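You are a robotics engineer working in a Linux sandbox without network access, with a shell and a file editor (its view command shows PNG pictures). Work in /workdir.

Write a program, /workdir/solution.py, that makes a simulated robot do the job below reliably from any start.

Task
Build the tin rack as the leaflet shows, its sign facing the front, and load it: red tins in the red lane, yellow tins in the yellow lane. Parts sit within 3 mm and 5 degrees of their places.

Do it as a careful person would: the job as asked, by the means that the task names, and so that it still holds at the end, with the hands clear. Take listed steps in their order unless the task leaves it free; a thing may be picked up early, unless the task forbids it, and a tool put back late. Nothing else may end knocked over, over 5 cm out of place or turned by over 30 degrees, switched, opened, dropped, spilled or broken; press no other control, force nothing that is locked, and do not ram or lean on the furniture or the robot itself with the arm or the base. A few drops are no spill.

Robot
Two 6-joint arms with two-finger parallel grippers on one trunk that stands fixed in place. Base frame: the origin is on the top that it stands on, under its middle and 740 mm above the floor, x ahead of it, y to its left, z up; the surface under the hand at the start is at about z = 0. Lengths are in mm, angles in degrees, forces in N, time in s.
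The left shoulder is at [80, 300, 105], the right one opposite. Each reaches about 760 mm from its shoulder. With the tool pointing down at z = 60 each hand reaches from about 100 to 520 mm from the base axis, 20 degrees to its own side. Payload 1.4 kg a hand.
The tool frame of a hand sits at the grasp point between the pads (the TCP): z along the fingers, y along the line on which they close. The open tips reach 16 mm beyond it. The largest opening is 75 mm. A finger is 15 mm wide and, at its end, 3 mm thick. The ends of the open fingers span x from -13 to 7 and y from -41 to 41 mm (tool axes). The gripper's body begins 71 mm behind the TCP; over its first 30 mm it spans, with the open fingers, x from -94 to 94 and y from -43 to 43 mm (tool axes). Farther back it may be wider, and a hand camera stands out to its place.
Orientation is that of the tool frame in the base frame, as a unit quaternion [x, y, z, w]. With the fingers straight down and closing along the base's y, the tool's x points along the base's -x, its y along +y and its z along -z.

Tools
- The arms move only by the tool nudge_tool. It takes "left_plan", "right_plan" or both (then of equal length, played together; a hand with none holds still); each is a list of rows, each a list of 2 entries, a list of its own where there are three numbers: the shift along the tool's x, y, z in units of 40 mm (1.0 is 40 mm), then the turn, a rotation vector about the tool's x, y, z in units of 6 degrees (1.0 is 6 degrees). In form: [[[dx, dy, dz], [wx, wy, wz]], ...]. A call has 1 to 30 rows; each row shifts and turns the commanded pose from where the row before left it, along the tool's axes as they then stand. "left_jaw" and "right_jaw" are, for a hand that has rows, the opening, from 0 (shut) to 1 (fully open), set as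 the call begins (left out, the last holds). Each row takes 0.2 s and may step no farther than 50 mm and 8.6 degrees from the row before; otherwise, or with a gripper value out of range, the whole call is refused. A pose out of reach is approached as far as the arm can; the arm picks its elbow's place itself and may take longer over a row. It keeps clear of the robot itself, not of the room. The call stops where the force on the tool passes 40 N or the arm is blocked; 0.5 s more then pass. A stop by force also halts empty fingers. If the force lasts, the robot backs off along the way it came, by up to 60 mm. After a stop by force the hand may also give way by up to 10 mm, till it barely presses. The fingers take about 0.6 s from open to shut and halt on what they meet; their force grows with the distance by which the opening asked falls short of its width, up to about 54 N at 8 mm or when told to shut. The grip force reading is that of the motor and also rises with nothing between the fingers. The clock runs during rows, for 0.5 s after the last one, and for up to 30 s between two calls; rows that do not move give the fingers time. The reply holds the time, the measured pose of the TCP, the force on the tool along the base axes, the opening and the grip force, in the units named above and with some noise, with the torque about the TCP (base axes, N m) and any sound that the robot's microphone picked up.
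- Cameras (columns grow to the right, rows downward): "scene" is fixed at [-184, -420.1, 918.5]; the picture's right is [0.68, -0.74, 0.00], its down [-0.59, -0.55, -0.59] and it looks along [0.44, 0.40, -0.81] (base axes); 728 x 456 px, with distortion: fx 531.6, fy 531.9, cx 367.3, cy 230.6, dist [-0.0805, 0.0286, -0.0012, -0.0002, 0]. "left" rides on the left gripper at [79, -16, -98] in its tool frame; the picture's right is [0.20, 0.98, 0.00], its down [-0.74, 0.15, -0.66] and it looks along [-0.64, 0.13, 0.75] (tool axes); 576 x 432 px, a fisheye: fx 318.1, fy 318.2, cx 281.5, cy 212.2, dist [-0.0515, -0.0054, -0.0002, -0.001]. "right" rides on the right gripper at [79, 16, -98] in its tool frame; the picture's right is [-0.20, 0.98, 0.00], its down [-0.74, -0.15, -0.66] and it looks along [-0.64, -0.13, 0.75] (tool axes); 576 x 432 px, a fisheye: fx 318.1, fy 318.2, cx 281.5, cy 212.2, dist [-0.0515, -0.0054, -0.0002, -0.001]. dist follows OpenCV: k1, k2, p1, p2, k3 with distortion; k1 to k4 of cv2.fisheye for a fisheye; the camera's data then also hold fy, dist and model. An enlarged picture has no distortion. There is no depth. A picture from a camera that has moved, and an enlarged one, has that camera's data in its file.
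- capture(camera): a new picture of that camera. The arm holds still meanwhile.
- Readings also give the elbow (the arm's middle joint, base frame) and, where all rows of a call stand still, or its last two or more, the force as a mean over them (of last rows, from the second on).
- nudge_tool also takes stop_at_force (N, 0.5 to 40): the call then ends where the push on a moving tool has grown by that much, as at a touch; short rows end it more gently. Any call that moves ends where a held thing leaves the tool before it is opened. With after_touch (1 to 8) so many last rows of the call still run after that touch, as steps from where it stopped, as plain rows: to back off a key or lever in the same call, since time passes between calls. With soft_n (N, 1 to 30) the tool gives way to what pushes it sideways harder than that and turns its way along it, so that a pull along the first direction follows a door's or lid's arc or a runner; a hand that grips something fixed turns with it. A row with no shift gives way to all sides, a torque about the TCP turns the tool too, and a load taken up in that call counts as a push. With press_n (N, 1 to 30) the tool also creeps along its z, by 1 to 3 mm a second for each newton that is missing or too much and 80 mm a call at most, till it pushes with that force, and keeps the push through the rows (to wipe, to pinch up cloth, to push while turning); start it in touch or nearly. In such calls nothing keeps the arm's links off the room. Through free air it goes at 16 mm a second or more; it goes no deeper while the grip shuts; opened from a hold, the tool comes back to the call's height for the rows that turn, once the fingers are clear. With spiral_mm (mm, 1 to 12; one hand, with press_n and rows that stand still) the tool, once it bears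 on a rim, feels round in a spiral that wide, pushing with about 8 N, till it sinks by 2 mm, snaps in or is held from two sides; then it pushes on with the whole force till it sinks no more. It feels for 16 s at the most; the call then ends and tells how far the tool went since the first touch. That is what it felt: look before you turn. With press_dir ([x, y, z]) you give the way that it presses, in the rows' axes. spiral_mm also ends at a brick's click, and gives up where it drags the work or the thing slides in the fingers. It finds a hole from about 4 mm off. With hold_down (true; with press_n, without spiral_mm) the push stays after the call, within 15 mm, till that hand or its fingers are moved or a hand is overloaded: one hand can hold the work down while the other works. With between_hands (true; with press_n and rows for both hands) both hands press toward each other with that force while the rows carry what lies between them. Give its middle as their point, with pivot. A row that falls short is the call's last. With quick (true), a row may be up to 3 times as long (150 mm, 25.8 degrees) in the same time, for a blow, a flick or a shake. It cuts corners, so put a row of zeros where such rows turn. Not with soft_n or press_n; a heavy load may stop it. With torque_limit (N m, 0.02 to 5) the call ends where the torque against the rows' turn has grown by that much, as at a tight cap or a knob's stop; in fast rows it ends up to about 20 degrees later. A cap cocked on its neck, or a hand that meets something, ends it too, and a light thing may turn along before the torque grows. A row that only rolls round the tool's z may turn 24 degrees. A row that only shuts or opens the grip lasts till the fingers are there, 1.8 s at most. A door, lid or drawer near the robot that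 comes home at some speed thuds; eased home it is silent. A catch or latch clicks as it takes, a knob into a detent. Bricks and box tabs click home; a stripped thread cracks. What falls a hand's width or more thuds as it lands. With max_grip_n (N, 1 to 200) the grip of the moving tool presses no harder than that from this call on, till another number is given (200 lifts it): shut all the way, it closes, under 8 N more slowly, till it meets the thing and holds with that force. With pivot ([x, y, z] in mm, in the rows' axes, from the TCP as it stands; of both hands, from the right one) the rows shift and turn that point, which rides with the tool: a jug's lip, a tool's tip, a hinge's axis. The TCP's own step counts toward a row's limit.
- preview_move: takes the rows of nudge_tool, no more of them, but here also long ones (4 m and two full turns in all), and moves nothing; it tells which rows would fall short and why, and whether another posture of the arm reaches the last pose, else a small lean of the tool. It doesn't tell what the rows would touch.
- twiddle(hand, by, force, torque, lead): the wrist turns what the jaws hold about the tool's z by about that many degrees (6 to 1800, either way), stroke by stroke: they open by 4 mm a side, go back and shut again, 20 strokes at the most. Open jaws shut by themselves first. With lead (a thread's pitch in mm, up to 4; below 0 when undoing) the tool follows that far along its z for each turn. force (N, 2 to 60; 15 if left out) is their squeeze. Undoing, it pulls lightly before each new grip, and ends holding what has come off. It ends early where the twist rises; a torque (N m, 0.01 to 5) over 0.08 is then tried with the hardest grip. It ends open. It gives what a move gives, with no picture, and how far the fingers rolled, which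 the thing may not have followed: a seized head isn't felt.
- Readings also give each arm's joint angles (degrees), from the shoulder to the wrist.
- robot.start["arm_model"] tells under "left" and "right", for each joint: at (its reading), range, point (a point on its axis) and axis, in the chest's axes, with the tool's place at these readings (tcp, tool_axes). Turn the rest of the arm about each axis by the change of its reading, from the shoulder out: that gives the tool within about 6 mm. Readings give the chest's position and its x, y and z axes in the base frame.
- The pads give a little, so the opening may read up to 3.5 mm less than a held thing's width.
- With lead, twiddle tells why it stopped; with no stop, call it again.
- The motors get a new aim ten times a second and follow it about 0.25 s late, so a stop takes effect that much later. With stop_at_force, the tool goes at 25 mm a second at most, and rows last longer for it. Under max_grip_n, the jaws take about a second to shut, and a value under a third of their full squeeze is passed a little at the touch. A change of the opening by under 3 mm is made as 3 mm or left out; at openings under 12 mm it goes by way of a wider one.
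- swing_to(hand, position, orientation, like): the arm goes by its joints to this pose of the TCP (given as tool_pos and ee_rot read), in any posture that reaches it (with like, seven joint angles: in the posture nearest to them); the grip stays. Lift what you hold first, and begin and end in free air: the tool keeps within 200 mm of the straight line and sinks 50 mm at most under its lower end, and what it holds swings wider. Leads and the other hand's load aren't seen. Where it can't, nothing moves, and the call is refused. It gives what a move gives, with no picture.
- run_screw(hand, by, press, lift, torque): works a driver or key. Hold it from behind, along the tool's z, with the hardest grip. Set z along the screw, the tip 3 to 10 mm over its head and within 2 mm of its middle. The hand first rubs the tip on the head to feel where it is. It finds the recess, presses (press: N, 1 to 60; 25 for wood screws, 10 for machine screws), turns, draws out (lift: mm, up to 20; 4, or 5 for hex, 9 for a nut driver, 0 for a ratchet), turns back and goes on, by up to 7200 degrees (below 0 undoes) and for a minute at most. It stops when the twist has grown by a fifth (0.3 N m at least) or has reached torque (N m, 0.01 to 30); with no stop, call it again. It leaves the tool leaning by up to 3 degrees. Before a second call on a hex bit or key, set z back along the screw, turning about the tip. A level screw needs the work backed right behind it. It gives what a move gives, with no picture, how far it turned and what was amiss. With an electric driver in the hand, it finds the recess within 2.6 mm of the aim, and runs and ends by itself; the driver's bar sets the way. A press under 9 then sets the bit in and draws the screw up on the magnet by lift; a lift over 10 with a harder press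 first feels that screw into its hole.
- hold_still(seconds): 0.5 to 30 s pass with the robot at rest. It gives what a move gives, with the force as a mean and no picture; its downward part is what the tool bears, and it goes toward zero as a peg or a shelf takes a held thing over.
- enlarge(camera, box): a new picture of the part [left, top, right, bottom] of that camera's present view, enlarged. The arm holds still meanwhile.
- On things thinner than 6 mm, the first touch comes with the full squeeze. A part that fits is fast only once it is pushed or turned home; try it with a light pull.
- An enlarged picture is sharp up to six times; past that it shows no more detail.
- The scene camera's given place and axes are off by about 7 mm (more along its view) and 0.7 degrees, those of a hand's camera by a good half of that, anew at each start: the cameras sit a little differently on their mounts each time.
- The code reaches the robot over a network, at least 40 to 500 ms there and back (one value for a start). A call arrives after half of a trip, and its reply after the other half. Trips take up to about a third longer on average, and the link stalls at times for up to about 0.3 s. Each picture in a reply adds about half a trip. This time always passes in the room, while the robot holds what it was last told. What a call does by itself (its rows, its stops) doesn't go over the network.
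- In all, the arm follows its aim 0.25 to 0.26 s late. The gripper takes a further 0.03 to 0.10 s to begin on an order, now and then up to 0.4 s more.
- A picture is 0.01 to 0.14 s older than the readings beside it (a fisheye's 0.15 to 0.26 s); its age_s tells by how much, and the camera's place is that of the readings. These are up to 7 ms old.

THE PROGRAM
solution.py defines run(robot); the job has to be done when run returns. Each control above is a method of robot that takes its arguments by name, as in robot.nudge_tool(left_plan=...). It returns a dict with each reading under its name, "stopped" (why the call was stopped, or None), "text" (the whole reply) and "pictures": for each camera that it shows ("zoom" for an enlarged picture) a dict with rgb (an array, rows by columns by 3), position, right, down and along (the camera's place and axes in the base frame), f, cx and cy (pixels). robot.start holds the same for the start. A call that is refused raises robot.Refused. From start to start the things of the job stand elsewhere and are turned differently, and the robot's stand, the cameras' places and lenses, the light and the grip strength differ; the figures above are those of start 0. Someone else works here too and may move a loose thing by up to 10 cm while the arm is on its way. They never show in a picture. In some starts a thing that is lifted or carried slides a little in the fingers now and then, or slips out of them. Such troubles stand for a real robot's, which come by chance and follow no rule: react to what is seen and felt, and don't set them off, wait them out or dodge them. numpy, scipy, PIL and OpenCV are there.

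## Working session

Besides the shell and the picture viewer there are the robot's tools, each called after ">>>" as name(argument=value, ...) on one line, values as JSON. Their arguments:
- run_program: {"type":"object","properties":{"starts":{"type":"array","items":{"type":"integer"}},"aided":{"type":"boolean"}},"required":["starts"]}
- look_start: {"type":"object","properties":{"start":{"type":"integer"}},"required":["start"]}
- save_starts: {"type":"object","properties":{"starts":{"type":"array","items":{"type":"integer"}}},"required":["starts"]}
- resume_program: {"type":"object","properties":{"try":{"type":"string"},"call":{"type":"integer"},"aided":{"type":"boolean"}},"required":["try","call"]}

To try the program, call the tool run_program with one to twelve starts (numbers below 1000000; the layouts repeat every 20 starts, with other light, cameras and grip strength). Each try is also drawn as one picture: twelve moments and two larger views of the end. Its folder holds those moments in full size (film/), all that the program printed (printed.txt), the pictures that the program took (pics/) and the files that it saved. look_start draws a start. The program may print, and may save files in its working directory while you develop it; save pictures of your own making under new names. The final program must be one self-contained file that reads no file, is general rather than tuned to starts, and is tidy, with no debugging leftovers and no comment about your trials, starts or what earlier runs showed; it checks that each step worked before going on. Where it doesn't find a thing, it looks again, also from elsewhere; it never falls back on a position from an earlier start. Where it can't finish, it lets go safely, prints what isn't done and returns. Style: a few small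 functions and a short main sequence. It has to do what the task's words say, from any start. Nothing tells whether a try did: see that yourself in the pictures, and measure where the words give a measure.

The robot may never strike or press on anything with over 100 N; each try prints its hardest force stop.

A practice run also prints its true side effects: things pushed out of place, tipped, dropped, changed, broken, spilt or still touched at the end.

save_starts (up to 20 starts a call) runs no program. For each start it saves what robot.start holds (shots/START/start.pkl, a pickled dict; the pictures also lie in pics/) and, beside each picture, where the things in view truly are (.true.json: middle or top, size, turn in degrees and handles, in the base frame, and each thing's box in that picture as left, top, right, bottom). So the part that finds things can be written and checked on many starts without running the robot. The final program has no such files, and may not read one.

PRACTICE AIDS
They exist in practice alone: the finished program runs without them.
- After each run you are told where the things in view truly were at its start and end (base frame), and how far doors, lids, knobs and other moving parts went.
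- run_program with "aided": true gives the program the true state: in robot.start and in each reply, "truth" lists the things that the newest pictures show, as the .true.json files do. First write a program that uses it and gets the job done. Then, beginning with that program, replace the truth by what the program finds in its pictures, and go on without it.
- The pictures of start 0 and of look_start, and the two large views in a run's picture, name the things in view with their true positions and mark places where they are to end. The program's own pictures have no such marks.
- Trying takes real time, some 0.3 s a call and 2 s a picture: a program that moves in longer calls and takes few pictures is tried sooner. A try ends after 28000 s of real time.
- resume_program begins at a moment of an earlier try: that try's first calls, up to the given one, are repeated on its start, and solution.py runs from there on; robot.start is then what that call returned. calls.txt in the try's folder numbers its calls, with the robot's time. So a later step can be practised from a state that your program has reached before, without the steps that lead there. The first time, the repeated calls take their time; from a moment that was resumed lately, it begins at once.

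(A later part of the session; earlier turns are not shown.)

```bash
cd /workdir; cat src/a_geom.py src/c_vision.py
```

```text
"""Build the tin rack as its leaflet shows and load it.

The hand cameras find the parts by fitting the edges of their shapes. The same fits tell the errors of the arms,
so that a held part can be lined up with its seat, lowered lightly into it and then seen to be there.
Lengths are in mm, angles in degrees; poses are 4 x 4 matrices.
"""
from collections import namedtuple
from contextlib import suppress
from functools import lru_cache, partial
from itertools import islice, permutations, product

import cv2
import numpy as np
from scipy.linalg import block_diag, eigh
from scipy.sparse.csgraph import dijkstra
from scipy.spatial import ConvexHull
from scipy.spatial.distance import cdist
from scipy.spatial.transform import Rotation as Rot


# ---------------------------------------------------------------- poses

X, Y, Z = np.eye(3)


def shift(x=0.0, y=0.0, z=0.0):
    T = np.eye(4)
    T[:3, 3] = x, y, z
    return T


def turn(axis, degrees):
    T = np.eye(4)
    T[:3, :3] = cv2.Rodrigues(np.radians(degrees) * np.asarray(axis, float))[0]
    return T


def pose_of(v):
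    """Pose from [x, y, z in mm, rotation vector in degrees]."""
    return shift(*v[:3]) @ turn(v[3:6], 1.0)


def vector_of(T):
    return np.r_[T[:3, 3], Rot.from_matrix(T[:3, :3]).as_rotvec(degrees=True)]


def inv(T):
    return np.linalg.inv(T)


def apply(T, points):
    return np.asarray(points, float) @ T[:3, :3].T + T[:3, 3]


def heading(T):
    return np.degrees(np.arctan2(T[1, 0], T[0, 0]))


def wrap(degrees):
    return (degrees + 180.0) % 360.0 - 180.0


def first(option):
    return option[0]


def blend(A, B, s):
    """The pose a share s of the way from A to B."""
    return A @ pose_of(s * vector_of(inv(A) @ B))


# ---------------------------------------------------------------- the build of an arm

DOWN = turn(Y, 180)
SHOULDER = {"left": np.array([60.0, 300.0, 105.0]), "right": np.array([60.0, -300.0, 105.0])}
SHOULDER_OUT, UPPER_ARM, FOREARM, FOREARM_BEND, WRIST = 20.0, 264.05, 252.2, 13.75, 74.0
HAND = np.array([44.0, 0.0, 166.3])
LIMITS = np.array([[-140, 140], [-88, 118], [28, 175], [-88, 88], [-88, 88], [-118, 118]], float)


def links(side, q):
    """The frames after each joint; the last is the tool's."""
    steps = [shift(*SHOULDER[side]) @ turn(Z, q[0]),
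             shift(x=SHOULDER_OUT) @ turn(Y, q[1]),
             shift(z=UPPER_ARM) @ turn(Y, q[2] - FOREARM_BEND),
             shift(z=FOREARM) @ turn(Y, q[3] + FOREARM_BEND - 180),
             shift(z=-WRIST) @ turn(X, q[4]),
             turn(Z, q[5]) @ DOWN @ shift(*HAND)]
    for i in range(1, 6):
        steps[i] = steps[i - 1] @ steps[i]
    return steps


def tool_at(side, q):
    return links(side, q)[-1]


def joints_for(side, T):
    """Joint angles that give the tool pose T, and the degrees left to the nearest limit."""
    w = apply(T, -HAND) - SHOULDER[side]
    yaw = np.degrees(np.arctan2(w[1], w[0]))
    M = turn(Z, -yaw) @ T @ DOWN
    pitch, roll = np.arctan2(M[0, 2], M[2, 2]), np.arcsin(np.clip(-M[1, 2], -1, 1))
    spin = np.arctan2(M[1, 0], M[1, 1])
    r = np.hypot(w[0], w[1]) + WRIST * np.sin(pitch) - SHOULDER_OUT
    h = w[2] + WRIST * np.cos(pitch)
    c = (r * r + h * h - UPPER_ARM ** 2 - FOREARM ** 2) / (2 * UPPER_ARM * FOREARM)
    bend = np.arccos(np.clip(c, -1, 1))
    lean = np.arctan2(r, h) - np.arctan2(FOREARM * np.sin(bend), UPPER_ARM + FOREARM * np.cos(bend))
    lean, bend, pitch, roll, spin = np.degrees([lean, bend, pitch, roll, spin])
    q = np.array([yaw, lean, bend + FOREARM_BEND, pitch + 180 - lean - bend - FOREARM_BEND, roll, spin])
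    return q, room_of(q)


def within_limits(q, spare):
    return np.clip(q, LIMITS[:, 0] + spare, LIMITS[:, 1] - spare)


def room_of(q):
    return min((q - LIMITS[:, 0]).min(), (LIMITS[:, 1] - q).min())


# ---------------------------------------------------------------- pictures and edges

COLOURS = {"blue": [(-1, 1, 0.06), (0, 1, -0.14)],
           "green": [(-1, 0, 0.12), (0, -1, 0.16)],
           "red": [(1, 0.7, 0.36)],
           "yellow": [(-1.5, -1, 0.42), (1, 0, 0.0)],
           "brown": [(1, 0.45, 0.09), (0, -1, 0.26), (-1, -0.7, -0.3)],
           "wood": [(0, -1, 0.24), (1, 0, 0.02), (0, 1, -1.2)],
           "cream": [(1, 0, -0.08), (-1, 0, -0.35), (0, 1, -0.5), (0, -1, 0.0)]}
EDGE_NOISE, FIT_FLOOR = 0.8, np.diag([0.1, 0.1, 0.1, 0.04, 0.04, 0.04]) ** 2

# Of count edge samples in view, a share matches; support: that share for the direction that is least pinned down;
# cover: how much of the shape is in view.
Fit = namedtuple("Fit", "pose information gradient share support count cover")


def sample(image, uv):
    uv = uv.astype(np.float32)
    return cv2.remap(image, uv[..., 0], uv[..., 1], cv2.INTER_LINEAR, borderMode=cv2.BORDER_REPLICATE)


def likeness(rgb, colour):
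    """From 0 to 1, how well pixels lie within a colour's bounds on log red over green and log blue over green."""
    r, g, b = np.moveaxis(np.log(rgb + 2), -1, 0)
    inside = np.min([u * (r - g) + v * (b - g) - bound for u, v, bound in COLOURS[colour]], 0)
    return np.clip(inside / 0.08 + 0.5, 0, 1)


class Picture:
    """A picture of a hand camera, whole (fisheye) or enlarged (no distortion)."""

    def __init__(self, data, eye):
        self.eye = eye
        self.image = cv2.GaussianBlur(data["rgb"].astype(np.float32), (0, 0), 0.7)
        self.f, self.centre = np.array([data["f"], data.get("fy", data["f"])]), np.array([data["cx"], data["cy"]])
        self.dist = data["dist"] if data.get("model") == "fisheye" else None
        self.pose = shift(*data["position"])
        self.pose[:3, :3] = Rot.from_matrix(np.c_[data["right"], data["down"], data["along"]]).as_matrix()

    def project(self, points):
        r = np.hypot(points[..., 0], points[..., 1]) + 1e-9
        a = np.minimum(np.arctan2(r, points[..., 2]), 1.4)
        radius = np.tan(a) if self.dist is None else a * np.polyval(np.r_[self.dist[::-1], 1], a * a)
        return points[..., :2] * (radius / r)[..., None] * self.f + self.centre

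    def shows(self, points):
        uv = self.project(points)
        inside = (uv > 4).all(-1) & (uv < np.array(self.image.shape[1::-1]) - 5).all(-1)
        return inside & (points[..., 2] > 0.54 * np.linalg.norm(points, axis=-1))


def hidden(points, solids):
    """Which points, in the camera's frame, lie behind one of the solids: (pose, planes, margin) each."""
    covered = np.zeros(len(points), bool)
    for T, planes, margin in solids:
        normals = planes[:, :3] @ T[:3, :3].T
        at_lens = planes[:, 3] - normals @ T[:3, 3] - margin
        slope = points @ normals.T + 1e-12
        reach = -at_lens / slope
        covered |= np.where(slope < 0, reach, 0).max(1) < np.minimum(np.where(slope > 0, reach, 1).min(1), 1)
    return covered


def facing_edges(picture, shape, M):
    """The edge samples that would show if nothing were in the way, with the shape at M in the camera's frame."""
    edges = shape.edges
    to_lens = inv(M)[:3, 3] - edges[:, :3]
    scale = picture.f[0] / (to_lens ** 2).sum(1)
    a, b = (to_lens * edges[:, 6:9]).sum(1) * scale, (to_lens * edges[:, 9:]).sum(1) * scale
    edges = edges[(a * b <= 0) | (np.minimum(a, b) > 3)]
    own = [] if shape.name == "hand" else [(M, planes, -0.4) for planes in shape.solids]
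    return edges[~hidden(apply(M, edges[:, :3]), own)]


def seen_edges(picture, shape, M, solids):
    edges = facing_edges(picture, shape, M)
    edges = edges[picture.shows(apply(M, edges[:, :3]))]
    return edges[~hidden(apply(M, edges[:, :3]), solids)]


def edge_motion(picture, M, edges):
    """Each edge sample's pixel, the way along and across it, and how a small move of the shape shifts it across."""
    points = apply(M, edges[:, :3])
    uv = picture.project(points)
    G = np.stack([picture.project(points + 0.1 * M[:3, i]) - uv for i in range(3)], -1) * 10
    along = np.einsum("nij,nj->ni", G, edges[:, 3:6])
    along /= np.linalg.norm(along, axis=1, keepdims=True) + 1e-9
    across = along[:, ::-1] * [-1, 1]
    g = np.einsum("ni,nij->nj", across, G)
    return uv, along, across, np.c_[g, np.radians(np.cross(edges[:, :3], g))]


def edge_profiles(picture, shape, M, edges, reach, step):
    """Contrast across each edge sample, counting only where the shape's colour is on the inner side."""
    uv, along, across, J = edge_motion(picture, M, edges)
    offsets = np.arange(-reach - step, reach + 1.1 * step, step)
    line = uv[:, None] + offsets[:, None] * across[:, None]
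    colours = sum(sample(picture.image, line + a * along[:, None]) for a in (-1.5, 0, 1.5)) / 3
    contrast = np.linalg.norm(colours[:, 2:] - colours[:, :-2], axis=2) / (2 * step)
    if shape.painted:
        to_lens, faces = inv(M)[:3, 3] - edges[:, :3], (edges[:, 6:9], edges[:, 9:])
        outline = (to_lens * faces[0]).sum(1) * (to_lens * faces[1]).sum(1) < 0
        outward = (J[:, :3] * sum(n / np.linalg.norm(n, axis=1, keepdims=True) for n in faces)).sum(1) * outline
        before, after = (likeness(sample(picture.image, line[:, 1:-1] + d * across[:, None]), shape.colour)
                         for d in (-2, 2))
        coloured = np.maximum(before * (outward >= 0)[:, None], after * (outward <= 0)[:, None])
        contrast *= np.where(abs(edges[:, :1]) < shape.painted, 0.1 + 0.9 * coloured, 0.5)
    return offsets[1:-1], contrast, J


def search_pose(picture, shape, guess, cov, solids, rng):
    """The pose with the most contrast along the shape's edges, among ever closer random draws."""
    M, root, W = guess, np.linalg.cholesky(cov), inv(cov)
    for _ in range(6):
        edges = seen_edges(picture, shape, M, solids)
        edges = edges[::len(edges) // 250 + 1]
        if len(edges) < 8:
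            break
        _, contrast, J = edge_profiles(picture, shape, M, edges, 60, 1.0)
        spread = np.sqrt(((J @ root) ** 2).sum(1).mean())
        if spread < 0.5:
            break
        blur = np.clip(spread / 4, 0.7, 4)
        gain = cv2.GaussianBlur(contrast / (contrast + 8), (1, 2 * int(3 * blur) + 1)[::-1], blur)
        gain -= cv2.blur(gain, (2 * int(4 * blur) + 5, 1))
        draws = np.vstack([np.zeros(6), rng.standard_normal((3000, 6)) @ root.T])
        score = gain[np.arange(len(J)), np.clip(np.rint(draws @ J.T).astype(int) + 60, 0, 120)].mean(1)
        total = draws + vector_of(inv(guess) @ M)
        M = M @ pose_of(draws[np.argmax(score - 0.002 / blur * ((total @ W) * total).sum(1))])
        root = root @ np.linalg.cholesky(inv(np.eye(6) + root.T @ J.T @ J @ root / len(J) / (0.3 * spread) ** 2))
    return M


def refine_pose(picture, shape, M, guess, cov, solids):
    """Robust least squares from the shape's edges to the nearest edges of the picture."""
    W = inv(cov)
    for reach in (4, 3, 2, 2):
        edges = seen_edges(picture, shape, M, solids)
        if len(edges) < 8:
            return Fit(guess, np.zeros((6, 6)), np.zeros(6), 0.0, 0.0, 0, 0.0)
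        offsets, contrast, J = edge_profiles(picture, shape, M, edges, reach + 1, 0.5)
        inner = contrast[:, 1:-1]
        peaks = inner * (inner >= contrast[:, :-2]) * (inner >= contrast[:, 2:])
        k = (peaks * np.exp(-0.5 * (offsets[1:-1] / reach) ** 2)).argmax(1) + 1
        a, b, c = (contrast[np.arange(len(k)), k + i] for i in (-1, 0, 1))
        found = offsets[k] + np.clip(0.25 * (a - c) / np.minimum(a - 2 * b + c, -1e-6), -0.5, 0.5)
        strength = b / (b + 8) * (peaks.max(1) > 2.5)
        step, start = np.zeros(6), vector_of(inv(guess) @ M)
        for _ in range(6):
            w = strength / (1 + ((found - J @ step) / (0.25 * reach + 0.1)) ** 2) ** 2 / EDGE_NOISE ** 2
            H = J.T @ (J * w[:, None])
            step = np.linalg.solve(H + W, J.T @ (w * found) - W @ start)
        M = M @ pose_of(step)
    error = found - J @ step
    within = max(1.6 if shape.round else 1, 0.3 * np.median(np.linalg.norm(J[:, :3], axis=1)))
    hits = (abs(error) < within) & (strength > 0)
    floor = 1.5 * np.mean(J[:, :3] ** 2) * np.eye(6)
    support = eigh(J[hits].T @ J[hits] + floor, J.T @ J + floor, eigvals_only=True)[0]
    cover = len(edges) / len(facing_edges(picture, shape, M))
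    return Fit(M, H, J.T @ (w * error), hits.mean(), support, len(edges), cover)


def merit(fit):
    return (2 * fit.share + fit.support) / 3 * fit.cover ** 0.3


def surprise(fit, guess, cov):
    """The square of the fit's distance from the guess, in standard deviations."""
    off = vector_of(inv(guess) @ fit.pose)
    return off @ inv(cov + 9 * FIT_FLOOR) @ off


def sound(fit, least, sure=0.95):
    """Enough edges match, and either they pin the pose down in every direction or nearly all of them match."""
    return fit.count >= 20 and fit.share >= least and (fit.support >= 0.3 or fit.share >= sure)


def fit_shape(picture, shape, guess, cov, solids):
    """The best of several fits. With a wide doubt they set out from poses drawn at random.

    Long edges match anywhere along their length, so a poor fit is also slid along the shape's axes.
    """
    refine = lambda start: refine_pose(picture, shape, start, guess, cov, solids)
    fine = lambda fit: min(fit.share, fit.support + 0.3) >= 0.86
    rng, fits, wide = np.random.default_rng(0), [refine(guess)], np.trace(cov[3:, 3:]) > 100
    while len(fits) < 2 or len(fits) < (24 if wide else 5) and not any(map(fine, fits)):
        start = guess @ pose_of(rng.multivariate_normal(np.zeros(6), cov)) if wide and len(fits) > 1 else guess
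        fits.append(refine(search_pose(picture, shape, start, cov * (0.3 if wide else 1), solids, rng)))
    best = max(fits, key=merit)
    for axis in (X, Y):
        if best.count and not fine(best):
            slides = np.arange(3, 3 * np.sqrt(axis @ cov[:3, :3] @ axis) + 1, 3)
            fits = [refine(best.pose @ shift(*way * slide * axis)) for slide in slides for way in (1, -1)]
            best = max([best] + fits, key=lambda fit: merit(fit) - 0.003 * surprise(fit, guess, cov))
    return best


def sightings(picture, camera, solids, colour, patches, level):
    """Places and headings, best first, where rectangles (y, length, width) at a height stand out in a colour."""
    xs, ys = np.arange(60, 740, 4), np.arange(-640, 700, 4)
    points = apply(inv(camera), corners(xs, ys, [level]))
    likely = likeness(sample(picture.image, picture.project(points).reshape(len(xs), -1, 2)), colour)
    clear = picture.shows(points) & ~hidden(points, solids) & (np.linalg.norm(points, axis=1) < 700)
    view = np.where(clear.reshape(likely.shape), likely, 0.25).astype(np.float32)
    near, scores = corners(*[np.arange(-180, 181, 4)] * 2, [0]), []
    for yaw in range(0, 180, 5):
        x, y, _ = apply(turn(Z, -yaw), near).T.reshape(3, 91, 91)
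        outside = np.min([np.maximum(abs(x) - length / 2, abs(y - at) - width / 2) for at, length, width in patches], 0)
        inner, ring = outside <= 0, (outside > 5) & (outside < 18)
        scores.append(cv2.filter2D(view, -1, inner / inner.sum() - ring / ring.sum()))
    best, yaws, found = np.max(scores, 0), 5 * np.argmax(scores, 0), []
    while best.max() > 0.25 and len(found) < 6:
        i, j = np.unravel_index(best.argmax(), best.shape)
        found.append(shift(xs[i], ys[j]) @ turn(Z, yaws[i, j]))
        x, y, _ = abs(apply(inv(found[-1]), corners(xs, ys, [0])).T.reshape(3, *best.shape))
        best[(x < 0.7 * patches[0][1]) & (y < max(0.7 * patches[0][2], 20))] = 0
    return found
```

```bash
cd /workdir; cat src/d_world.py src/e_arm.py src/f_plan.py
```

```text
# ---------------------------------------------------------------- what is known of arms and parts

class World:
    """One Kalman filter over the arms' errors and the poses of the parts."""

    def __init__(self, robot):
        self.robot, self.x, self.P, self.parts, self.troubles = robot, np.zeros(0), np.zeros((0, 0)), [], 0
        self.left, self.right = Arm(self, "left"), Arm(self, "right")
        self.arms, self.surroundings = (self.left, self.right), standing_things()

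    def unknowns(self, sigmas):
        index = len(self.x) + np.arange(len(sigmas))
        self.x, self.P = np.r_[self.x, np.zeros(len(sigmas))], block_diag(self.P, np.diag(np.square(sigmas)))
        return index

    def forget(self, index, keep, sigmas):
        """Keep only a share of what is known of some unknowns, and add new doubt."""
        keep = np.broadcast_to(keep, len(index))
        self.x[index] *= keep
        self.P[index] *= keep[:, None]
        self.P[:, index] *= keep
        self.P[index, index] += np.square(sigmas)

    def linearise(self, relation, index, x):
        M = relation(x)
        J = np.zeros((6, len(x)))
        for i in index:
            J[:, i] = vector_of(inv(M) @ relation(x + 0.01 * (np.arange(len(x)) == i))) * 100
        return M, J

    def relation(self, eye, thing):
        index = np.unique(np.r_[eye.chain(), eye.mount_error, thing.chain()])
        return lambda x: inv(eye.camera(x)) @ thing.pose(x), index

    def expect(self, eye, thing):
        """The pose of a thing in a hand camera's frame, and its covariance."""
        M, J = self.linearise(*self.relation(eye, thing), self.x)
        return M, J @ self.P @ J.T + 1e-4 * np.eye(6)

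    def learn(self, eye, thing, fit):
        damp = inv(np.eye(6) + fit.information @ FIT_FLOOR)
        H, g, x = damp @ fit.information, damp @ fit.gradient, self.x
        for _ in range(3):
            M, J = self.linearise(*self.relation(eye, thing), x)
            K = self.P @ J.T @ inv(np.eye(6) + H @ J @ self.P @ J.T)
            x = self.x + K @ (g - H @ (vector_of(inv(fit.pose) @ M) - J @ (x - self.x)))
        P = self.P - K @ H @ J @ self.P
        self.x, self.P = x, (P + P.T) / 2

    def blockers(self, eye, *things):
        """The solids that may hide some things from a camera, in that camera's frame."""
        to_camera = inv(eye.camera())
        others = [other for other in self.parts + list(self.arms) if other not in things and other.known]
        margins = [1.5 if other in self.arms else 0.0 if other.shape is BASE else 0.8 for other in others]
        poses = [to_camera @ other.pose() for other in others]
        solids = [(T, planes, m) for other, T, m in zip(others, poses, margins) for planes in other.shape.solids]
        return solids + [(to_camera, planes, 0.0) for planes in eye.other.limbs()]

    def measure(self, thing, picture):
        return fit_shape(picture, thing.shape, *self.expect(picture.eye, thing), self.blockers(picture.eye, thing))

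    def match(self, thing, picture, least, sure):
        """Fit a thing in a picture and learn from a sound fit. Gives whether it is sound, a score and its weight."""
        fit = self.measure(thing, picture)
        good = sound(fit, least, sure) and surprise(fit, *self.expect(picture.eye, thing)) < 30
        if good:
            self.learn(picture.eye, thing, fit)
        return good, (2 * fit.share + fit.support) / 3, min(fit.count, 50) + 1

    def see(self, thing, *pictures, least=0.6, doubts=(), sure=0.95):
        """Find a thing in pictures. If it fits poorly where expected, try each doubt and keep what fits best."""
        x, P = self.x.copy(), self.P.copy()
        good, scores, weights = zip(*[self.match(thing, picture, least, sure) for picture in pictures])
        best = np.average(scores, weights=weights) + (0.05 if any(good) else 0), any(good), self.x, self.P
        for sigmas, (leading, *others) in product(doubts, permutations(range(len(pictures)))):
            if best[0] > 0.75 and best[1]:
                break
            self.x, self.P = x.copy(), P.copy()
            thing.doubt(sigmas)
            good, score, _ = self.match(thing, pictures[leading], max(least, 0.72), sure)
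            if good:
                scores = [score] + [self.match(thing, pictures[i], least, sure)[1] for i in others]
                score = np.average(scores, weights=np.take(weights, [leading, *others]))
                log("doubt", sigmas, pictures[leading].eye.side, round(score, 2), "against", round(best[0], 2), best[1])
                best = max(best, (score, True, self.x, self.P), key=first)
        _, seen, self.x, self.P = best
        return seen


class Part:
    """A thing of the job. Its pose is kept relative to what carries it: the table, the base or a hand."""

    def __init__(self, world, shape):
        self.world, self.shape, self.known, self.parent, self.anchor = world, shape, False, None, np.eye(4)
        self.error, self.origin = world.unknowns(np.ones(6)), None
        world.parts.append(self)

    @property
    def contents(self):
        return [part for part in self.world.parts if part.parent is self]

    def chain(self):
        return np.r_[self.error, self.parent.chain()] if self.parent else self.error

    def pose(self, x=None):
        x = self.world.x if x is None else x
        return (self.parent.pose(x) if self.parent else np.eye(4)) @ self.anchor @ pose_of(x[self.error])

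    def points(self):
        return apply(self.pose(), self.shape.rim)

    def put(self, T, sigmas, parent=None):
        """Start afresh from the pose T in the robot's frame."""
        self.known, self.parent, self.anchor = True, parent, inv(parent.pose()) @ T if parent else T
        self.world.forget(self.error, 0, sigmas)

    def doubt(self, sigmas):
        self.world.forget(self.error, 1, sigmas)


# ---------------------------------------------------------------- moving an arm

PLAY = np.array([0.2, 0.25, 0.25, 0.2, 0.15, 0.2])
GIVE = np.array([0, 0.66, 0.72, 4.2, 4.2, 0])
RUN_UP = np.array([0.8, -0.8, 0.8, 0.8, -1.3, 1.2])


class Mishap(Exception):
    """A step did not go as planned."""


class Arm:
    """An arm with its gripper and camera. Poses are true ones: the joints' errors are allowed for."""
    known = True

    def __init__(self, world, side):
        self.world, self.side, self.q = world, side, None
        self.offset = world.unknowns([1.5, 1.5, 1.5, 1.5, 1.5, 3.5])
        self.play = world.unknowns(PLAY)
        self.mount_error = world.unknowns([2.5, 2.5, 4.5, 0.3, 0.3, 0.3])
        self.note(world.robot.start)
        self.park = self.aim = self.sent = self.q
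        self.sag, self.way = np.zeros((2, 6))
        self.lens = Picture(world.robot.start["pictures"][side], self)
        self.mount = inv(tool_at(side, self.q)) @ self.lens.pose

    @property
    def other(self):
        return next(arm for arm in self.world.arms if arm is not self)

    @property
    def load(self):
        return next((part for part in self.world.parts if part.parent is self), None)

    def load_points(self):
        """Points on what the hand holds, in the tool's frame."""
        return apply(inv(self.pose()) @ self.load.pose(), self.load.shape.rim) if self.load else np.zeros((0, 3))

    def note(self, reply):
        T = shift(*reply[self.side + "_tool_pos"])
        T[:3, :3] = Rot.from_quat(reply[self.side + "_ee_rot"]).as_matrix()
        self.moved_to(T)
        self.opening, self.upthrust = reply[self.side + "_finger_gap"], reply[self.side + "_wrist_force"][2]
        self.shape = hand_shape(round(self.opening * 2) / 2)

    def moved_to(self, reading):
        q = joints_for(self.side, reading)[0]
        if self.q is not None:
            travel = np.maximum(abs(q - self.q) - 0.1, 0)
            keep = np.exp(-travel / 15)
            self.world.forget(self.play, keep, np.hypot(PLAY * np.sqrt(1 - keep ** 2), 0.5 * np.minimum(travel, PLAY)))
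        self.q = q

    def chain(self):
        return np.r_[self.offset, self.play]

    def errors(self, x=None):
        x = self.world.x if x is None else x
        return x[self.offset] + x[self.play]

    def pose(self, x=None):
        return tool_at(self.side, self.q + self.errors(x))

    def pose_at(self, q):
        return tool_at(self.side, q + self.errors())

    def limbs(self):
        return limbs(self.side, self.q + self.errors())

    def camera(self, x=None):
        x = self.world.x if x is None else x
        return self.pose(x) @ self.mount @ pose_of(x[self.mount_error])

    def joints(self, T):
        """The readings at which the tool truly has the pose T."""
        return joints_for(self.side, T)[0] - self.errors()

    def nearest(self, T):
        """The same; but where the wrist can't bend that far the tool leans out, and out of reach it comes nearer."""
        for _ in range(60):
            q = self.joints(T)
            at, outward = shift(*T[:3, 3]), turn(Z, q[0])
            if q[2] < LIMITS[2, 0] + 2:
                T = shift(*-(0.3 + 0.25 * (LIMITS[2, 0] + 2 - q[2])) * outward[:3, 0]) @ T
            elif q[3] > LIMITS[3, 1] - 2.9:
                T = at @ turn(outward[:3, 1], 0.4 * (LIMITS[3, 1] - 3 - q[3])) @ inv(at) @ T
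            else:
                break
        return within_limits(q, 2)

    def rows(self, path):
        """The rows that take the command through a list of joint readings."""
        poses = [tool_at(self.side, q) for q in [self.sent] + path]
        steps = [vector_of(inv(a) @ b) for a, b in zip(poses, poses[1:])]
        return [[(v[:3] / 40).tolist(), (v[3:] / 6).tolist()] for v in steps]

    def allowance(self, q):
        """What the command needs beyond the readings q, for the joints' sag and for the weight of the base."""
        if not self.load or self.load.shape is not BASE:
            return self.sag
        return self.sag + GIVE * [(tool_at(self.side, q + step) - tool_at(self.side, q))[2, 3] for step in np.eye(6)]

    def follow(self, route, opening=None, touching=False):
        """Move by the joints through a list of readings, with the joints' sag and friction made up for."""
        jaw, commands = {} if opening is None else {self.side + "_jaw": opening / 75}, []
        for q in route:
            self.way, self.aim = np.where(abs(q - self.aim) > 0.03, np.sign(q - self.aim), self.way), q
            commands.append(within_limits(q + self.allowance(q) + friction_at(q) * self.way, 1))
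        path = self.stations(commands)
        for i in range(0, len(path), 30):
            reply = self.world.robot.nudge_tool(**{self.side + "_plan": self.rows(path[i:i + 30])}, **jaw)
            for arm in self.world.arms:
                arm.note(reply)
            self.sent = path[i:i + 30][-1]
            if reply["stopped"] or abs(self.q + self.allowance(self.q) - self.sent).max() > 6:
                log("SYNC", reply["stopped"], self.sent, self.sag, self.q)
                self.aim, self.sent, self.sag = self.q, self.q, np.zeros(6)
                raise Mishap(reply["stopped"] or "the arm fell short of its aim")
        if not touching:
            self.sag = np.clip(self.sag + 0.7 * (self.aim - self.q), -4, 4)

    def stations(self, route):
        path = [self.sent]
        for q in route:
            path += stations(self.side, path[-1], q)
        return path[1:]

    def swing(self, route, **options):
        """The same, with a pause at the end to settle."""
        self.follow(route + route[-1:], **options)

    def line(self, T, step=15.0, **options):
        """Move the tool straight to the pose T."""
        here = self.pose_at(self.aim)
        n = int(np.linalg.norm(T[:3, 3] - here[:3, 3]) / step) + 1
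        self.swing([self.nearest(blend(here, T, (i + 1) / n)) for i in range(n)], **options)

    def above(self, q):
        """How far the tool is above where it would be at the readings q."""
        return (tool_at(self.side, self.q) - tool_at(self.side, q))[2, 3]

    def apart(self, a, b):
        """How far the load's places lie apart at two joint readings; height counts less."""
        off = apply(tool_at(self.side, a), self.load_points()) - apply(tool_at(self.side, b), self.load_points())
        return np.linalg.norm(off * (1, 1, 0.35), axis=1).max()

    def hover(self, goal):
        """Come down on the readings goal, each joint always from the same side, till the load is in place."""
        away = self.nearest(shift(z=10) @ self.pose_at(goal)) - goal
        away = np.where(abs(away) > abs(RUN_UP), away, np.where(abs(away) > 0.2, np.copysign(RUN_UP, away), RUN_UP))
        for within in (0.6, 0.8, 1.0, 1.2):
            self.swing([goal + away, goal + away, goal + away / 2, goal])
            log("hover", round(self.apart(self.q, goal), 2), self.q - goal)
            if self.apart(self.q, goal) < within:
                return

    def jaw(self, opening):
        """Open or shut the fingers with the arm at ease where it is."""
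        self.aim, self.way = self.q, np.zeros(6)
        self.follow([self.q] * 3, opening, touching=True)

    def snap(self, points=None):
        """A picture; given points, one enlarged round them."""
        robot = self.world.robot
        if points is None:
            picture = Picture(robot.capture(camera=self.side)["pictures"][self.side], self)
        else:
            size = np.array(self.lens.image.shape[1::-1])
            uv = np.clip(self.lens.project(apply(inv(self.camera()), points)), 0, size)
            half = np.clip(np.ptp(uv, axis=0).max() / 2 + 10, 45, 170)
            middle = np.clip((uv.min(0) + uv.max(0)) / 2, half, size - half)
            box = np.r_[middle - half, middle + half].tolist()
            picture = Picture(robot.enlarge(camera=self.side, box=box)["pictures"]["zoom"], self)
        self.moved_to(picture.pose @ inv(self.mount))
        return picture


def friction_at(q):
    """How many degrees the joints trail their command. For the shoulder that grows with the arm's reach."""
    reach = np.linalg.norm((links("left", q)[4][:3, 3] - SHOULDER["left"])[:2])
    return np.array([0.19, reach / 600, 0.46, 0.32, 0.32, 0.31])


def stations(side, a, b):
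    """Joint readings from a (left out) to b, no more than 36 mm and 7.2 degrees apart at the tool."""
    n = 1
    while True:
        path = [a + (b - a) * i / n for i in range(n + 1)]
        poses = [tool_at(side, q) for q in path]
        moves = np.array([vector_of(inv(p) @ q) for p, q in zip(poses, poses[1:])])
        worst = max(np.linalg.norm(moves[:, :3], axis=1).max() / 36, np.linalg.norm(moves[:, 3:], axis=1).max() / 7.2)
        if worst <= 1:
            return path[1:]
        n = int(n * worst) + 1


# ---------------------------------------------------------------- keeping clear

VIEW_ABOVE_AXIS = 19.0


class Obstacles:
    """All that an arm has to keep clear of, as convex solids in the robot's frame."""

    def __init__(self, arm, ignore=(), floor=0.0):
        world = arm.world
        solids = list(world.surroundings)
        if arm.other not in ignore:
            solids += arm.other.limbs() + [hull(apply(arm.other.pose(), arm.other.shape.rim))]
        for part in world.parts:
            if part.known and part.parent is not arm and part not in ignore:
                to_part = inv(part.pose())
                solids += [planes @ to_part for planes in part.shape.solids]
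        self.arm, self.planes, self.floor = arm, np.vstack(solids), floor
        self.starts = np.cumsum([0] + [len(planes) for planes in solids[:-1]])
        self.points = np.vstack([arm.shape.rim, arm.load_points()])

    def gap(self, T, points=None):
        """The least distance to an obstacle with the tool at T; below 0 inside one."""
        points = apply(T, self.points if points is None else points)
        outside = np.maximum.reduceat(self.planes[:, :3] @ points.T + self.planes[:, 3:], self.starts)
        return min(outside.min(), points[:, 2].min() - self.floor)

    def gap_at(self, q):
        return self.gap(self.arm.pose_at(q))


def limbs(side, q):
    """Convex solids round an arm's links and its camera."""
    cube, frames = corners(*[(-38, 38)] * 3), links(side, q)
    joints = [T[:3, 3] for T in frames[1:5]] + [apply(frames[-1], (-HAND[0], 0, -140))]
    solids = [np.vstack([a + cube, b + cube]) for a, b in zip(joints, joints[1:])] + [apply(frames[-1], CAMERA_BOX)]
    return [hull(points) for points in solids]


def standing_things(leaflet=None):
    """The camera mast, the arms' feet and the leaflet, given by the middle of its foot.

    Till that is known, a slab covers all the parts too.
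    """
    x, y, wide = (440, 60, 330) if leaflet is None else (*leaflet, 240)
    foot = np.vstack([corners((20, 134), (250, 362), (0, 115)), corners((20, 110), (250, 362), [160])])
    stand = np.vstack([corners((x + back, 750), (y - wide, y + wide), [z]) for back, z in ((0, 0), (160, 280))])
    solids = [corners((-200, 35), (-60, 60), (0, 900)), foot, foot * (1, -1, 1), stand]
    if leaflet is None:
        solids.append(corners((100, 700), (-600, 800), (0, 95)))
    return [hull(points) for points in solids]


def waypoint(arm, goal, size, rng):
    """Joint readings drawn at random above the direct way to the readings goal."""
    q = arm.q + (goal - arm.q) * np.clip(rng.uniform(-0.4, 1.4), 0, 1)
    if rng.random() < 0.5:
        return arm.nearest(shift(*size * rng.normal([0, 0, 100], 45)) @ arm.pose_at(q))
    return within_limits(q + size * rng.normal([0, -35, 20, 0, 0, 0], [6, 12, 22, 18, 8, 5]), 4)


def routes(arm, goal, clear):
    """Clear ways to the readings goal, the shortest first."""
    rng, nodes = np.random.default_rng(1), [arm.q, goal]

    @lru_cache(None)
    def passable(i, j):
        way = np.linspace(nodes[i], nodes[j], int(abs(nodes[j] - nodes[i]).max() / 2.5) + 2)
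        return all(map(clear, rng.permutation(way)))

    if passable(0, 1):
        yield [goal]
    nodes += filter(clear, [waypoint(arm, goal, size, rng) for size in np.linspace(0.15, 1, 120)])
    lengths = cdist(nodes, nodes) + 10
    lengths[0, 1] = 0
    while True:
        before, way = dijkstra(lengths, indices=0, return_predecessors=True)[1], [1]
        while way[0] > 0:
            way.insert(0, before[way[0]])
        if way[0] < 0:
            return
        legs = sorted(zip(way, way[1:]), key=min)
        blocked = next((leg for leg in legs if not passable(*leg)), None)
        if not blocked:
            yield [nodes[i] for i in way[1:]]
        lengths[blocked or (slice(None), way[1])] = 0


def in_reach(arm, route):
    path = arm.stations(route)
    preview = arm.world.robot.preview_move(**{arm.side + "_plan": arm.rows(path[::-(len(path) // 30 + 1)][::-1])})
    if "fall short" in preview["text"]: log("PREVIEW", preview["text"])
    return "fall short" not in preview["text"]


def travel(arm, goal, margin=25.0, **options):
    """Go by the joints to the readings goal, keeping clear by the margin except near both ends."""
    obstacles = Obstacles(arm)
    ends = [(tool_at(arm.side, q)[:3, 3], max(obstacles.gap_at(q), -3) - 2) for q in (arm.q, goal)]

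    def clear(q, share):
        at = tool_at(arm.side, q)[:3, 3]
        near_ends = [gap + share * 0.15 * np.linalg.norm(at - end) for end, gap in ends]
        return obstacles.gap_at(q) >= min(share * margin, *near_ends)

    for share in (1, 0.6, 0.3):
        for route in islice(routes(arm, goal, partial(clear, share=share)), 4):
            if in_reach(arm, route):
                return arm.swing(route, **options)
    raise Mishap("there is no clear way")


def vantages(arm, point, distance, bearing, steep, spread=20.0, margin=30.0, aside=0.0):
    """Costs and joint readings, best first, that bring the point into the free upper half of the picture."""
    rng, obstacles, options = np.random.default_rng(0), Obstacles(arm), []
    for _ in range(2000):
        slant, reach = rng.uniform(5, 65), distance * rng.uniform(0.7, 1.2)
        sight = shift(*point) @ turn(Z, bearing + rng.uniform(-spread, spread)) @ turn(Y, 180 - slant)
        lens = sight @ turn(Z, rng.uniform(0, 180)) @ shift(z=-reach)
        T = lens @ turn(Y, rng.uniform(-aside, aside)) @ turn(X, -VIEW_ABOVE_AXIS) @ inv(arm.mount)
        q = arm.joints(T)
        if room_of(q) > 6 and np.linalg.norm(T[:2, 3] - SHOULDER[arm.side][:2]) > 190:
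            cost = abs(slant - steep) / 30 + 3 * abs(reach / distance - 1)
            options.append((cost + np.linalg.norm(q - arm.q) / 200 + abs(q[4]) / 100, T, q))
    options.sort(key=first)
    return ((cost, q) for cost, T, q in options if obstacles.gap(T) > margin)
```

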